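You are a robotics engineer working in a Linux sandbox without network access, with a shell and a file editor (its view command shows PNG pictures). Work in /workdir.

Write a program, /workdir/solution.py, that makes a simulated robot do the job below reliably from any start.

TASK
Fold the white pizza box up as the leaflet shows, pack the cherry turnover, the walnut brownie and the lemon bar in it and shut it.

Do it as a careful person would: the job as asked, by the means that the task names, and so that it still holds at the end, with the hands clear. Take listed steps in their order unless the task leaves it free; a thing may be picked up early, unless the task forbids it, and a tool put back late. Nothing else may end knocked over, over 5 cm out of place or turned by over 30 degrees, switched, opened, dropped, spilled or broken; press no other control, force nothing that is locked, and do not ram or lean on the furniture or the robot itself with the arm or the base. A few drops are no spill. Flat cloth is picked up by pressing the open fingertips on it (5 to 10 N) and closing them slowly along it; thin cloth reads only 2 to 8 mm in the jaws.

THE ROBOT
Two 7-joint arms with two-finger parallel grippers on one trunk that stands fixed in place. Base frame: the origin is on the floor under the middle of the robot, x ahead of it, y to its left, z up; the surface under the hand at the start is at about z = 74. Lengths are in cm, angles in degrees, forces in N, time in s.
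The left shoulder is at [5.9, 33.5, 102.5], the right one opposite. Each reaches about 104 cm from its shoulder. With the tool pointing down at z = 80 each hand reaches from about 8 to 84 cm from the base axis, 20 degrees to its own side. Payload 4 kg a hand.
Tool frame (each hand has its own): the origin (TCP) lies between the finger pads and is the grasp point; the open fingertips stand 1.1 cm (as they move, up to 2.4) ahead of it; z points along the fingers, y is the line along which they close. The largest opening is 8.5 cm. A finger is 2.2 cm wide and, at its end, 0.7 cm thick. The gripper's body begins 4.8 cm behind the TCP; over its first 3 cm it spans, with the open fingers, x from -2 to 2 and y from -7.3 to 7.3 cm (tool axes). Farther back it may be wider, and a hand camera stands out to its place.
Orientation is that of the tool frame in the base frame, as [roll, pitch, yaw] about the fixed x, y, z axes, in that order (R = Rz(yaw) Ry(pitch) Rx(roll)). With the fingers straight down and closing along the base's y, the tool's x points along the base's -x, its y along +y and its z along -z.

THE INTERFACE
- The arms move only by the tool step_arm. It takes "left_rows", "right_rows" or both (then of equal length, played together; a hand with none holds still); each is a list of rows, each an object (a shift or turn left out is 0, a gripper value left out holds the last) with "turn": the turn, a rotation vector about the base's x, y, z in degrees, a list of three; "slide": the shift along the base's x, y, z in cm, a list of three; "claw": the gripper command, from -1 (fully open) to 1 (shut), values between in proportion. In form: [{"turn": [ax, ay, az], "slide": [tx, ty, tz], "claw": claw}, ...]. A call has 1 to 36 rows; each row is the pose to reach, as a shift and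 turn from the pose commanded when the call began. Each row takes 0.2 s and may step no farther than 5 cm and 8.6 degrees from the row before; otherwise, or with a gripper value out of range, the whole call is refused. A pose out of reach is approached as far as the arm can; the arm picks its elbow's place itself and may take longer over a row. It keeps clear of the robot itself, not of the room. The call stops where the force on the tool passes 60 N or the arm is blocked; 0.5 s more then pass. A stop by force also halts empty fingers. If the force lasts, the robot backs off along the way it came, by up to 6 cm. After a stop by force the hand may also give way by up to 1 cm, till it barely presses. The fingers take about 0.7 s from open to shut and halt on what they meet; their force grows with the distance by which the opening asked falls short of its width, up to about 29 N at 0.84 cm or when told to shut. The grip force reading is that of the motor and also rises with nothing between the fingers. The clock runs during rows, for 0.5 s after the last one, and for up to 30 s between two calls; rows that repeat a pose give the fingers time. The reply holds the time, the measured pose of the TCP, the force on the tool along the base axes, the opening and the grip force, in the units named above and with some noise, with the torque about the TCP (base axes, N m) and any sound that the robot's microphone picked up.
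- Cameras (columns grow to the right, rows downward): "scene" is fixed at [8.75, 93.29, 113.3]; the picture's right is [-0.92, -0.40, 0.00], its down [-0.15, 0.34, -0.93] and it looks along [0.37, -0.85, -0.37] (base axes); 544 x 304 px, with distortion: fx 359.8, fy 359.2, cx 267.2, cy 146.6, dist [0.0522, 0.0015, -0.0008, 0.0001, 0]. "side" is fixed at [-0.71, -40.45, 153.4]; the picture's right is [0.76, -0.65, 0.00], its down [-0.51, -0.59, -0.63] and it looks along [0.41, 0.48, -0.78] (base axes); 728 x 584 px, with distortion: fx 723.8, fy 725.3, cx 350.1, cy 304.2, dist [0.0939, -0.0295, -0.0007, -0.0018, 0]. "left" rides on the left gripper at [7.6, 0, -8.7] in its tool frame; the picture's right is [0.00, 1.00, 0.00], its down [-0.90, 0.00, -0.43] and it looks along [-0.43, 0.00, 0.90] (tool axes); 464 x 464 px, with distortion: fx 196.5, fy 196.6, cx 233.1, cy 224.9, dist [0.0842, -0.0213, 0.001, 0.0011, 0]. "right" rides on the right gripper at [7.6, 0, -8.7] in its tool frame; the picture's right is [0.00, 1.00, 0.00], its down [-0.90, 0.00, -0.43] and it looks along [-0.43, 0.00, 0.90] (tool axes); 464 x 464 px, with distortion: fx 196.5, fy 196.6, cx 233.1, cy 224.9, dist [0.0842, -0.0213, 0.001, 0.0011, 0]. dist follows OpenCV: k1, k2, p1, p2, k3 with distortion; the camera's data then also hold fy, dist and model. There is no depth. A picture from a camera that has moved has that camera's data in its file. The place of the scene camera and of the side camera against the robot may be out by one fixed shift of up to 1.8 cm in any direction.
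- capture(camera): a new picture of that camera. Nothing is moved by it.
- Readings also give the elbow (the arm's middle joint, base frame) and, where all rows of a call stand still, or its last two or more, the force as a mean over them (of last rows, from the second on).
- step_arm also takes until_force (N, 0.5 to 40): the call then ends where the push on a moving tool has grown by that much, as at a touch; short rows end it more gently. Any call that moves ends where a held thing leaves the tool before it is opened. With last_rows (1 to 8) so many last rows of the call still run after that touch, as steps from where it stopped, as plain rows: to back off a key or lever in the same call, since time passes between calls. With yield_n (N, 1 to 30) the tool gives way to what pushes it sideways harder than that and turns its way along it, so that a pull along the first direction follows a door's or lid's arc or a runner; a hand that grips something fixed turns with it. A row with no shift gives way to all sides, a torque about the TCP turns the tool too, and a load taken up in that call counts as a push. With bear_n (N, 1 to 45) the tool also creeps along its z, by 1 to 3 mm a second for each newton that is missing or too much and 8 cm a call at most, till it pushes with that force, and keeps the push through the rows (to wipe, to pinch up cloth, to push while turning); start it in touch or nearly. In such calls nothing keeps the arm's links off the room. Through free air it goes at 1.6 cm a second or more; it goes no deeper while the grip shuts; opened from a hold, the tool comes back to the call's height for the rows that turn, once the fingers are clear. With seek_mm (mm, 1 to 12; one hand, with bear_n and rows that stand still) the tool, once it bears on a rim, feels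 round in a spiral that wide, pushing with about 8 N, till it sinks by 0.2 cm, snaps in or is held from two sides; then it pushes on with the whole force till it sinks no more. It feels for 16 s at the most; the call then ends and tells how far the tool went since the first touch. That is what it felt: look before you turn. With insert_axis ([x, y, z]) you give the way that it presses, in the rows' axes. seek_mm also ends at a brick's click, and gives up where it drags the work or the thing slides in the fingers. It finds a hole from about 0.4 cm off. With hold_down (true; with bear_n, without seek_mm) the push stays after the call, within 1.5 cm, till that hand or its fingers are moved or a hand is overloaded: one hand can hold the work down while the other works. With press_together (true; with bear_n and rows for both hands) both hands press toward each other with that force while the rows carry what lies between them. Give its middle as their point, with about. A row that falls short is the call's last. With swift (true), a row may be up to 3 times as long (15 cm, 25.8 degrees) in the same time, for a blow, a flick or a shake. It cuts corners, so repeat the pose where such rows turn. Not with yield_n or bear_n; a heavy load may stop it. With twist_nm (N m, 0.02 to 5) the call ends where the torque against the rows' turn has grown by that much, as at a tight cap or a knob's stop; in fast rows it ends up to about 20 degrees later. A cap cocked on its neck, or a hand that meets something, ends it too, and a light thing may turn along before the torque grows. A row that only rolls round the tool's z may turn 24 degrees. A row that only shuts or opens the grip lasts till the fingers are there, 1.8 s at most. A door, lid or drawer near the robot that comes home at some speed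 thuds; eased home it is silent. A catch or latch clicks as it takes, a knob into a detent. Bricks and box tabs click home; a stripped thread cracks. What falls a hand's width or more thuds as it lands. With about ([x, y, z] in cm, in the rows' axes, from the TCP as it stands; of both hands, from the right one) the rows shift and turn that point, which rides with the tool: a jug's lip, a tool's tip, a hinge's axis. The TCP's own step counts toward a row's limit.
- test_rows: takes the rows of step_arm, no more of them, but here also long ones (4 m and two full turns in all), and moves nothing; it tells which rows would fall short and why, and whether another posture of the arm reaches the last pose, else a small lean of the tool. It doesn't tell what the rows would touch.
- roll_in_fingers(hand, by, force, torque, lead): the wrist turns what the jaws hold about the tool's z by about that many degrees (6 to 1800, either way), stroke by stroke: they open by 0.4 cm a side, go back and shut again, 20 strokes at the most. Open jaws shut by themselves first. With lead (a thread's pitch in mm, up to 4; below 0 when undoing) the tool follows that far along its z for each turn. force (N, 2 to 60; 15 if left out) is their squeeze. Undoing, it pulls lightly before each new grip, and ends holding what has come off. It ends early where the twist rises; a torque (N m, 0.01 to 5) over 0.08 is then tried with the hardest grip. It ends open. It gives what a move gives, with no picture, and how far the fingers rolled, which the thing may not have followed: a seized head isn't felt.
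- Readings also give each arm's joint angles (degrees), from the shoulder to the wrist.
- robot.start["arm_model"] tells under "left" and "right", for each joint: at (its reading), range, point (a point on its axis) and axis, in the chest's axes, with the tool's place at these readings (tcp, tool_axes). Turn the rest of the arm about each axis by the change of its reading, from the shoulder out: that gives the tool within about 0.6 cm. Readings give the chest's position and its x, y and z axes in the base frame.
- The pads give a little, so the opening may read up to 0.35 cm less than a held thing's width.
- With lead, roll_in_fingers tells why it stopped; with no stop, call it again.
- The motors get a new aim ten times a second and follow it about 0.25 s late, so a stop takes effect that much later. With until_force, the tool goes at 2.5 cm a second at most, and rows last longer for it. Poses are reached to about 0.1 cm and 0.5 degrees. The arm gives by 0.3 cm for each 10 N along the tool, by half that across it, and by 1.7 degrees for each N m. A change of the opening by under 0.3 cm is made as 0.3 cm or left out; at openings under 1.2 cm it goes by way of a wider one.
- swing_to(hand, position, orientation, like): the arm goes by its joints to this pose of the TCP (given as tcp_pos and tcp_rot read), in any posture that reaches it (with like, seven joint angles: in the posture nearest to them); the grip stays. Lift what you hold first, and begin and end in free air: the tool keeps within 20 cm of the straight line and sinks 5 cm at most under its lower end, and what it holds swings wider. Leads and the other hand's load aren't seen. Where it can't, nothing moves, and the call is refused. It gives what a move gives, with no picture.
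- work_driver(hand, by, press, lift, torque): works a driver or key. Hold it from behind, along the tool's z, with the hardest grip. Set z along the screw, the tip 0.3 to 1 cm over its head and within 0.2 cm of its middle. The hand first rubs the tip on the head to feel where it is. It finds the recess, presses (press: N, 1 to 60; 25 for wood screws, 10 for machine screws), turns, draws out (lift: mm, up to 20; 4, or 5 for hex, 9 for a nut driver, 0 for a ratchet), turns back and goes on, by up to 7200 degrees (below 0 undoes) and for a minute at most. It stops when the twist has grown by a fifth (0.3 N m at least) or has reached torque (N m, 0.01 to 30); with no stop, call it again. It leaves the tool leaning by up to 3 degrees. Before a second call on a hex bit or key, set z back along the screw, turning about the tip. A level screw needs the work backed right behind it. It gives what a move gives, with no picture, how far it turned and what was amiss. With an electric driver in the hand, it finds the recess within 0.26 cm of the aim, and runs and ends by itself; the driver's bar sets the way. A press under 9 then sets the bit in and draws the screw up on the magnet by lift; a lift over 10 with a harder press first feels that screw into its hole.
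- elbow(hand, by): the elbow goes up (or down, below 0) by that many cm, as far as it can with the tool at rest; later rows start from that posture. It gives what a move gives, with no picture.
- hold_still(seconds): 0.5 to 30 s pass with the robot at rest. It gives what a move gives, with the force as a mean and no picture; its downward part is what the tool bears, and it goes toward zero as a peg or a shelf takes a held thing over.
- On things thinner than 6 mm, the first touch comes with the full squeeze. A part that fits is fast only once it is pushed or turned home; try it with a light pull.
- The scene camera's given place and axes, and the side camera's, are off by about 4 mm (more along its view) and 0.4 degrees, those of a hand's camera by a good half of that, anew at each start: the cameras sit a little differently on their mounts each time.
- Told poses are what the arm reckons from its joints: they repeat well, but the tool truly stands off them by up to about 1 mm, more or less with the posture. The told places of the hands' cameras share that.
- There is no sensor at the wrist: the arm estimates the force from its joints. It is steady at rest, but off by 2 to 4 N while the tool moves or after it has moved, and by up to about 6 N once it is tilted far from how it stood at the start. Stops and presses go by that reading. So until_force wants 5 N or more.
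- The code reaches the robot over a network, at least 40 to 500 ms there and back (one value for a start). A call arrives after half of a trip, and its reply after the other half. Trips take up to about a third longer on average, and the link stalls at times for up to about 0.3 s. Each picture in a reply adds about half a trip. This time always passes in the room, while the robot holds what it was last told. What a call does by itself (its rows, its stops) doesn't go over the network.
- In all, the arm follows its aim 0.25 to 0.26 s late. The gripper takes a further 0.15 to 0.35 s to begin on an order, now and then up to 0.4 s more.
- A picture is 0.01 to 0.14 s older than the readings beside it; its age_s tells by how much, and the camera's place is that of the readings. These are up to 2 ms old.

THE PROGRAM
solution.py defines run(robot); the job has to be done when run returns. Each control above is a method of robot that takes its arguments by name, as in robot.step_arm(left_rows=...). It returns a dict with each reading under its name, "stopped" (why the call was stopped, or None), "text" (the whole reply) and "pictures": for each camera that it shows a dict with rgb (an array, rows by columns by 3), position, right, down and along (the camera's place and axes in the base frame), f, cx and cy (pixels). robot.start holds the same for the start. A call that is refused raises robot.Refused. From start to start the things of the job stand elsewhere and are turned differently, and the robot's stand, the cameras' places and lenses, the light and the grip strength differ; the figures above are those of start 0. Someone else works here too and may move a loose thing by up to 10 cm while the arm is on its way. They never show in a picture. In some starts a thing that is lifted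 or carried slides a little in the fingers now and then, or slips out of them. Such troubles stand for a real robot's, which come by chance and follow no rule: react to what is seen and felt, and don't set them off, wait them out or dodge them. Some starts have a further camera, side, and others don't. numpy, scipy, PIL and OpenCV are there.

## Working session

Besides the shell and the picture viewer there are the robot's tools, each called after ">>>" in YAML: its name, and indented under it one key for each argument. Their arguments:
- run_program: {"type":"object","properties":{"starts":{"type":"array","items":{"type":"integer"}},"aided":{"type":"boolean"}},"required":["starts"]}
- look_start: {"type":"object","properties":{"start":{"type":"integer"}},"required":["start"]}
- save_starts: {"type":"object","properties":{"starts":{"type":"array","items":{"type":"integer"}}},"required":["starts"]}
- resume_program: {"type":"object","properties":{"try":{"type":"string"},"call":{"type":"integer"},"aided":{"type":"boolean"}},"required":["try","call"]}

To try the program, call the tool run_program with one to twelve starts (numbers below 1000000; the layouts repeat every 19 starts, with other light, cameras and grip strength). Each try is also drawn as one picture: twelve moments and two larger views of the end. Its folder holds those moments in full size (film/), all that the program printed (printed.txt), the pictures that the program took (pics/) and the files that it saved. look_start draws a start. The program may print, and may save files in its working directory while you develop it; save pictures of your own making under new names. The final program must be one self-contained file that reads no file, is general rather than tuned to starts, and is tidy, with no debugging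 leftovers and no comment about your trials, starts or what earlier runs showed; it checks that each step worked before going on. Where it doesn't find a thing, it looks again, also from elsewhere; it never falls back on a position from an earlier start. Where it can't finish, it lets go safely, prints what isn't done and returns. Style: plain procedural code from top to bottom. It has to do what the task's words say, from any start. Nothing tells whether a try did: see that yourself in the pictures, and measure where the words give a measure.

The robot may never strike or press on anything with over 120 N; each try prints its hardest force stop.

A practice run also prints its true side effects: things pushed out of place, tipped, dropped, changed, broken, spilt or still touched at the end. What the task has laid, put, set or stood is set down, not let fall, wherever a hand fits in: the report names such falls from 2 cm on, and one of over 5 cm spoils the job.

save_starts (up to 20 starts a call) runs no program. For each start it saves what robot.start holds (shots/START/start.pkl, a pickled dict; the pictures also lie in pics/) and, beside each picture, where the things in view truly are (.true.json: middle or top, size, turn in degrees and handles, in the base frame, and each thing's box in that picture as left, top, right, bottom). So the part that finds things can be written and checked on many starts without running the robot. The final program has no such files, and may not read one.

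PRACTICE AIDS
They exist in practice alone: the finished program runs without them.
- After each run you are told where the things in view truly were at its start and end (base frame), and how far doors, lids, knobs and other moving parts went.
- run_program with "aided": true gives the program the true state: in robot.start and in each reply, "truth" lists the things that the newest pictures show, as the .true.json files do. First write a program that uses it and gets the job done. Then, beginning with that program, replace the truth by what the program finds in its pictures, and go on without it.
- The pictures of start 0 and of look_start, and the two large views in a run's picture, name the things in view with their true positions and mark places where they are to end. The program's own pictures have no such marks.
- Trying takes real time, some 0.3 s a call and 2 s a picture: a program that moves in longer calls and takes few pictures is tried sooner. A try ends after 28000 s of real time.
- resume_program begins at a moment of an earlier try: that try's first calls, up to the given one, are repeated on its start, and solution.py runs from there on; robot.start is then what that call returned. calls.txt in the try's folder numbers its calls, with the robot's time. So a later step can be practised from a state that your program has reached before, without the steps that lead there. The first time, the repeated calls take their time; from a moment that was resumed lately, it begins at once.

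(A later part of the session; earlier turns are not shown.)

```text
truly, at the start (base frame, cm): white pizza box middle [52.6, 15.0, 74.1], turned -24.0 degrees; cherry turnover middle [44.0, -24.8, 75.0], turned 26.0 degrees; white pizza box inside top [52.7, 15.1, 74.3], turned -24.0 degrees; walnut brownie middle [41.4, -12.0, 74.9], turned -164.0 degrees; lemon bar middle [53.2, -16.8, 75.0], turned 4.0 degrees; white pizza box front wall middle [47.7, 3.9, 74.1], turned to -0.0 degrees (shut 90.0, open 0.0); white pizza box left front ear middle [37.1, 8.5, 74.1], turned to -0.0 degrees (shut 90.0, open 0.0); white pizza box left side middle [42.1, 19.7, 74.1], turned to 0.0 degrees (shut 90.0, open 0.0); white pizza box wall top middle [46.6, 1.4, 74.1], turned to -0.0 degrees (shut 90.0, open 0.0); white pizza box inner wall middle [45.5, -1.0, 74.1], turned to 0.0 degrees (shut 90.0, open 0.0); white pizza box right front ear middle [58.2, -0.9, 74.1], turned to -0.0 degrees (shut 90.0, open 0.0); white pizza box right side middle [63.2, 10.3, 74.1], turned to 0.0 degrees (shut 90.0, open 0.0); white pizza box back wall middle [57.5, 26.0, 74.1], turned to -0.0 degrees (shut 90.0, open 0.0); white pizza box left back ear middle [47.0, 30.7, 74.1], turned to 0.0 degrees (shut 90.0, open 0.0); white pizza box right back ear middle [68.1, 21.3, 74.1], turned to 0.0 degrees (shut 90.0, open 0.0)
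truly, at the end (base frame, cm): white pizza box middle [47.4, 8.0, 74.1], turned 0.0 degrees; cherry turnover middle [47.2, 4.1, 75.3], turned 0.0 degrees; white pizza box inside top [47.4, 8.1, 74.3], turned 0.0 degrees; walnut brownie middle [51.0, 11.5, 75.2], turned 90.0 degrees; lemon bar middle [44.1, 11.6, 75.3], turned -90.0 degrees; white pizza box wall top middle [47.3, -1.4, 78.9], turned to 91.3 degrees (shut 90.0, open 0.0); white pizza box lid middle [47.4, 8.5, 78.6], turned to 92.4 degrees (shut 90.0, open 0.0); white pizza box inner wall middle [47.3, -1.0, 76.6], turned to 87.8 degrees (shut 90.0, open 0.0); white pizza box front wall middle [47.3, -1.7, 76.6], turned to 89.4 degrees (shut 90.0, open 0.0); white pizza box lid flap middle [47.3, -0.7, 76.3], turned to 87.7 degrees (shut 90.0, open 0.0); white pizza box right front ear middle [53.6, -1.4, 76.6], turned to 89.6 degrees (shut 90.0, open 0.0); white pizza box left front ear middle [41.1, -1.4, 76.6], turned to 89.6 degrees (shut 90.0, open 0.0); white pizza box right lid wing middle [56.1, 8.2, 76.7], turned to 87.8 degrees (shut 90.0, open 0.0); white pizza box left lid wing middle [38.6, 8.3, 76.7], turned to 88.5 degrees (shut 90.0, open 0.0); white pizza box right side middle [56.5, 7.9, 76.6], turned to 89.6 degrees (shut 90.0, open 0.0); white pizza box left side middle [38.2, 8.0, 76.6], turned to 89.7 degrees (shut 90.0, open 0.0)
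truly, parts that move: white pizza box front wall turns from 90 (shut) to 0 (open) degrees: -0 at the start, -0 to 90.8 on the way, 89.4 at the end; white pizza box left front ear turns from 90 (shut) to 0 (open) degrees: -0 at the start, -32.4 to 139.4 on the way, 89.6 at the end; white pizza box left side turns from 90 (shut) to 0 (open) degrees: 0 at the start, 0 to 147.6 on the way, 89.7 at the end; white pizza box wall top turns from 90 (shut) to 0 (open) degrees: -0 at the start, -0 to 98.4 on the way, 91.3 at the end; white pizza box inner wall turns from 90 (shut) to 0 (open) degrees: 0 at the start, 0 to 109.9 on the way, 87.8 at the end; white pizza box right front ear turns from 90 (shut) to 0 (open) degrees: -0 at the start, -27.9 to 139.6 on the way, 89.6 at the end; white pizza box right side turns from 90 (shut) to 0 (open) degrees: 0 at the start, 0 to 146.7 on the way, 89.6 at the end; white pizza box back wall turns from 90 (shut) to 0 (open) degrees: -0 at the start, -0.5 to 90.6 on the way, 89.7 at the end
While raising the front wall: something lies in the way of the fingers.
While locking the front wall: the front wall's tabs have not caught.
The box is folded, packed and shut.

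start 209: the program ran to its end; ended at 1144 s after 466 calls; force stops 0; side effects: none; picture: runs/047_start209/film.png
truly, at the start (base frame, cm): white pizza box middle [41.2, 11.9, 74.1], turned 20.0 degrees; cherry turnover middle [27.7, -21.0, 75.0], turned 103.0 degrees; white pizza box inside top [41.2, 12.1, 74.3], turned 20.0 degrees; walnut brownie middle [63.4, -14.2, 74.9], turned 1.0 degrees; lemon bar middle [38.1, -19.2, 75.0], turned -53.0 degrees; white pizza box back wall middle [37.1, 23.3, 74.1], turned to -0.0 degrees (shut 90.0, open 0.0); white pizza box right side middle [52.1, 15.9, 74.1], turned to 0.0 degrees (shut 90.0, open 0.0); white pizza box right back ear middle [48.0, 27.2, 74.1], turned to 0.0 degrees (shut 90.0, open 0.0); white pizza box inner wall middle [47.2, -4.5, 74.1], turned to 0.0 degrees (shut 90.0, open 0.0); white pizza box left side middle [30.4, 8.0, 74.1], turned to 0.0 degrees (shut 90.0, open 0.0); white pizza box front wall middle [45.4, 0.6, 74.1], turned to -0.0 degrees (shut 90.0, open 0.0); white pizza box left back ear middle [26.3, 19.3, 74.1], turned to 0.0 degrees (shut 90.0, open 0.0); white pizza box wall top middle [46.3, -2.0, 74.1], turned to -0.0 degrees (shut 90.0, open 0.0); white pizza box right front ear middle [56.3, 4.4, 74.1], turned to -0.0 degrees (shut 90.0, open 0.0); white pizza box left front ear middle [34.6, -3.5, 74.1], turned to -0.0 degrees (shut 90.0, open 0.0); box leaflet middle [73.0, 14.5, 87.3], turned -98.0 degrees
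truly, at the end (base frame, cm): white pizza box middle [46.0, 8.0, 74.1], turned 0.0 degrees; cherry turnover middle [46.0, 3.8, 75.3], turned 179.0 degrees; white pizza box inside top [46.0, 8.1, 74.3], turned 0.0 degrees; walnut brownie middle [49.4, 11.1, 75.2], turned -90.0 degrees; lemon bar middle [42.6, 11.4, 75.3], turned -90.0 degrees; white pizza box wall top middle [46.0, -1.4, 78.9], turned to 92.1 degrees (shut 90.0, open 0.0); white pizza box lid middle [46.0, 8.4, 78.6], turned to 91.8 degrees (shut 90.0, open 0.0); white pizza box inner wall middle [46.0, -1.0, 76.6], turned to 87.1 degrees (shut 90.0, open 0.0); white pizza box front wall middle [46.0, -1.7, 76.6], turned to 89.4 degrees (shut 90.0, open 0.0); white pizza box lid flap middle [46.0, -0.7, 76.3], turned to 88.5 degrees (shut 90.0, open 0.0); white pizza box left front ear middle [39.8, -1.4, 76.6], turned to 89.6 degrees (shut 90.0, open 0.0); white pizza box right front ear middle [52.2, -1.4, 76.5], turned to 89.6 degrees (shut 90.0, open 0.0); white pizza box left lid wing middle [37.3, 8.2, 76.7], turned to 87.8 degrees (shut 90.0, open 0.0); white pizza box right lid wing middle [54.8, 8.2, 76.7], turned to 87.9 degrees (shut 90.0, open 0.0); white pizza box left side middle [36.9, 8.0, 76.6], turned to 89.9 degrees (shut 90.0, open 0.0); white pizza box right side middle [55.2, 7.9, 76.6], turned to 90.2 degrees (shut 90.0, open 0.0)
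truly, parts that move: white pizza box back wall turns from 90 (shut) to 0 (open) degrees: -0 at the start, -0.9 to 90.7 on the way, 90.3 at the end; white pizza box right side turns from 90 (shut) to 0 (open) degrees: 0 at the start, 0 to 153.2 on the way, 90.2 at the end; white pizza box right back ear turns from 90 (shut) to 0 (open) degrees: 0 at the start, -53.9 to 159.4 on the way, 94.1 at the end; white pizza box inner wall turns from 90 (shut) to 0 (open) degrees: 0 at the start, 0 to 109.1 on the way, 87.1 at the end; white pizza box left side turns from 90 (shut) to 0 (open) degrees: 0 at the start, 0 to 147.6 on the way, 89.9 at the end; white pizza box front wall turns from 90 (shut) to 0 (open) degrees: -0 at the start, -0 to 90.9 on the way, 89.4 at the end; white pizza box left back ear turns from 90 (shut) to 0 (open) degrees: 0 at the start, -32 to 159.9 on the way, 94.7 at the end; white pizza box wall top turns from 90 (shut) to 0 (open) degrees: -0 at the start, -0 to 97.7 on the way, 92.1 at the end
The box is folded, packed and shut.
```

```bash
cd /workdir && wc -l solution.py && ls runs | tail -20 && ls runs/047_start208 && sed -n 1,140p solution.py
```

```text
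1310 solution.py
044_start114
044_start115
044_start116
044_start117
044_start118
044_start124
044_start129
044_start130
045_start124
046_start124
047_start200
047_start201
047_start202
047_start203
047_start204
047_start205
047_start206
047_start207
047_start208
047_start209
calls.txt
film
film.png
pics
printed.txt
solution.py
"""Fold the pizza box, pack the three pastries in it and shut it.

Lengths are in cm, angles in degrees. Most places are given in the box frame: its origin is on the
table under the middle of the box's floor, y runs from the front wall to the lid, z is up, and +x is
the side farther from the robot.
"""
import cv2
import numpy as np
from scipy.optimize import least_squares
from scipy.spatial.transform import Rotation

X, Y, Z = np.eye(3)
TABLE = 74.0
CARD = 0.14          # half the card's thickness
CELL = 0.5           # cell of the table maps
MAP_X, MAP_Y = np.arange(5, 100, CELL), np.arange(-60, 85, CELL)
S = {}               # what the program knows: the robot, its aims, the box's pose and creases


class Failed(Exception):
    pass


def unit(v):
    return np.asarray(v, float) / np.linalg.norm(v)


def rot(axis, angle):
    return Rotation.from_rotvec(unit(axis) * np.radians(angle)).as_matrix()


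def turn_between(R0, R1):
    return np.degrees(Rotation.from_matrix(R1 @ R0.T).as_rotvec())


def turned(by, R):
    return Rotation.from_rotvec(np.radians(by)).as_matrix() @ R


def placed(points, place):
    """Points of a thing's own frame in the base frame, for a place (x, y, yaw) on the table."""
    return np.asarray(points, float) @ rot(Z, place[2]).T + [place[0], place[1], TABLE]


# ---------------------------------------------------------------- shapes

def both_ways(half):
    return half + [(-x, y) for x, y in reversed(half)]


# The blank's panels: the panel it hangs on, a point on its crease, its outward way and its outline.
PANELS = {
    "floor": (None, (0, 0), Y, both_ways([(9.15, -9.65), (9.15, 9.67)])),
    "front": ("floor", (0, -9.65), -Y, both_ways([(9.25, -9.65), (9.25, -14.45)])),
    "rim": ("front", (0, -14.45), -Y, both_ways([(8.9, -14.45), (8.9, -15.11)])),
    "inner": ("rim", (0, -15.11), -Y, both_ways([(8.9, -15.11), (8.55, -19.6), (6.8, -19.8)])),
    "back": ("floor", (0, 9.67), Y, both_ways([(9.15, 9.67), (9.15, 14.48)])),
    "lid": ("back", (0, 14.48), Y, both_ways([(8.85, 14.48), (8.85, 32.8)])),
    "flap": ("lid", (0, 32.8), Y, both_ways([(8.3, 32.8), (7.2, 36.7)])),
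}
SIDE = {-1: "near ", 1: "far "}
for sign, side in SIDE.items():
    for part, parent, crease, out, outline in (
            ("side", "floor", (9.15, 0), sign * X, [(9.15, -9.3), (13.97, -9.3), (13.97, 9.3), (9.15, 9.3)]),
            ("front ear", side + "side", (0, -9.3), -Y,
             [(9.4, -9.3), (13.85, -9.3), (13.85, -13.2), (12.8, -15.15), (9.4, -15.15)]),
            ("back ear", side + "side", (0, 9.3), Y, [(9.4, 9.3), (13.85, 9.3), (13.85, 13), (12.8, 14.8), (9.4, 14.8)]),
            ("wing", "lid", (8.7, 0), sign * X,
             [(8.7, 15.2), (9, 15.2), (10.5, 15.9), (11.8, 17.6), (12.82, 19.5), (12.82, 30.6), (8.9, 32.1)])):
        PANELS[side + part] = (parent, (sign * crease[0], crease[1]), out, [(sign * x, y) for x, y in outline])


def slab(outline, low, high):
    return np.array([(x, y, z) for x, y in outline for z in (low, high)], float)


def bar(length, width, height):
    return slab(both_ways([(length / 2, -width / 2), (length / 2, width / 2)]), 0, height)


TURNOVER = np.vstack([slab(both_ways([(4.6, -1.9), (4.5, -1.1), (3.9, 0.15), (2.9, 1.1), (1.5, 1.72), (0.4, 1.9)]), 0, 0.6),
                      slab(both_ways([(2.2, -0.9), (1.2, 0.3)]), 1.5, 2.0)])
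# The pastries: the solid (x is its length), the opening that holds it gently and its place in the box.
PASTRIES = {
    "cherry turnover": (TURNOVER, 3.66, (0, -3.9, 0)),
    "walnut brownie": (bar(7.3, 4.0, 1.7), 3.96, (3.4, 3.4, 90)),
    "lemon bar": (bar(8.1, 4.1, 2.0), 3.82, (-3.4, 3.4, 90)),
}


def on_panel(name, points, creases):
    """Where points of the flat blank that ride on this panel are, with the creases at these angles."""
    points = np.asarray(points, float)
    while name != "floor":
        parent, crease, out, _ = PANELS[name]
        pivot = np.r_[crease, CARD]
        points = (points - pivot) @ rot(np.cross(out, Z), creases.get(name, 0)).T + pivot
        name = parent
    return points


def box_solids(changed=None):
    creases = {**S["creases"], **(changed or {})}
    return [on_panel(name, slab(panel[3], 0, 2 * CARD), creases) for name, panel in PANELS.items()]


# ---------------------------------------------------------------- seeing

def view_of(picture, camera):
    """A picture with its pixels sorted: the table is told from all else by its green tint."""
    rgb = cv2.GaussianBlur(picture["rgb"].astype(np.float32), (0, 0), 0.7)
    red, green, blue = rgb.transpose(2, 0, 1)
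    tint = (green - red) / (green + red + 10)
    greenish = (tint > 0.07) & (green > 60)
    table_tint, table_light = (np.median(v[greenish]) if greenish.any() else usual
                               for v, usual in ((tint, 0.14), (green, 160)))
    light = rgb.max(axis=2) / table_light
    table = (tint > table_tint - 0.07) & (light > 0.35)
    warmth = (red - blue) / (red + blue + 10)
    brown = (tint < -0.08) & (light > 0.3) & (light < 0.8)
    gripper = cv2.morphologyEx(np.uint8((light < 0.45) & ~table & (tint > -0.08)), cv2.MORPH_OPEN, np.ones((4, 4))) > 0
    return dict(picture, camera=camera, green=(green - red) / table_light, light=light, warmth=warmth, table=table,
                brown=brown, gripper=gripper, axes=np.array([picture["right"], picture["down"], picture["along"]], float).T)


def in_camera(view, points):
    mount = S["mount"].get(view["camera"], np.zeros(6))
    seen = (np.asarray(points, float) - view["position"]) @ view["axes"]
    return turned(mount[3:], np.eye(3)).T.dot((seen - mount[:3]).reshape(-1, 3).T).T.reshape(seen.shape)


def pixels(view, points):
    seen = in_camera(view, points)
    depth = np.maximum(seen[..., 2], 1e-3)
    x, y = np.clip(seen[..., 0] / depth, -3, 3), np.clip(seen[..., 1] / depth, -3, 3)
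    k1, k2, p1, p2, k3 = view.get("dist", np.zeros(5))
    r2 = np.minimum(x * x + y * y, 2.5)
    grow = 1 + r2 * (k1 + r2 * (k2 + r2 * k3))
    return np.stack([view["f"] * (x * grow + 2 * p1 * x * y + p2 * (r2 + 2 * x * x)) + view["cx"],
                     view.get("fy", view["f"]) * (y * grow + 2 * p2 * x * y + p1 * (r2 + 2 * y * y)) + view["cy"]], -1)
```

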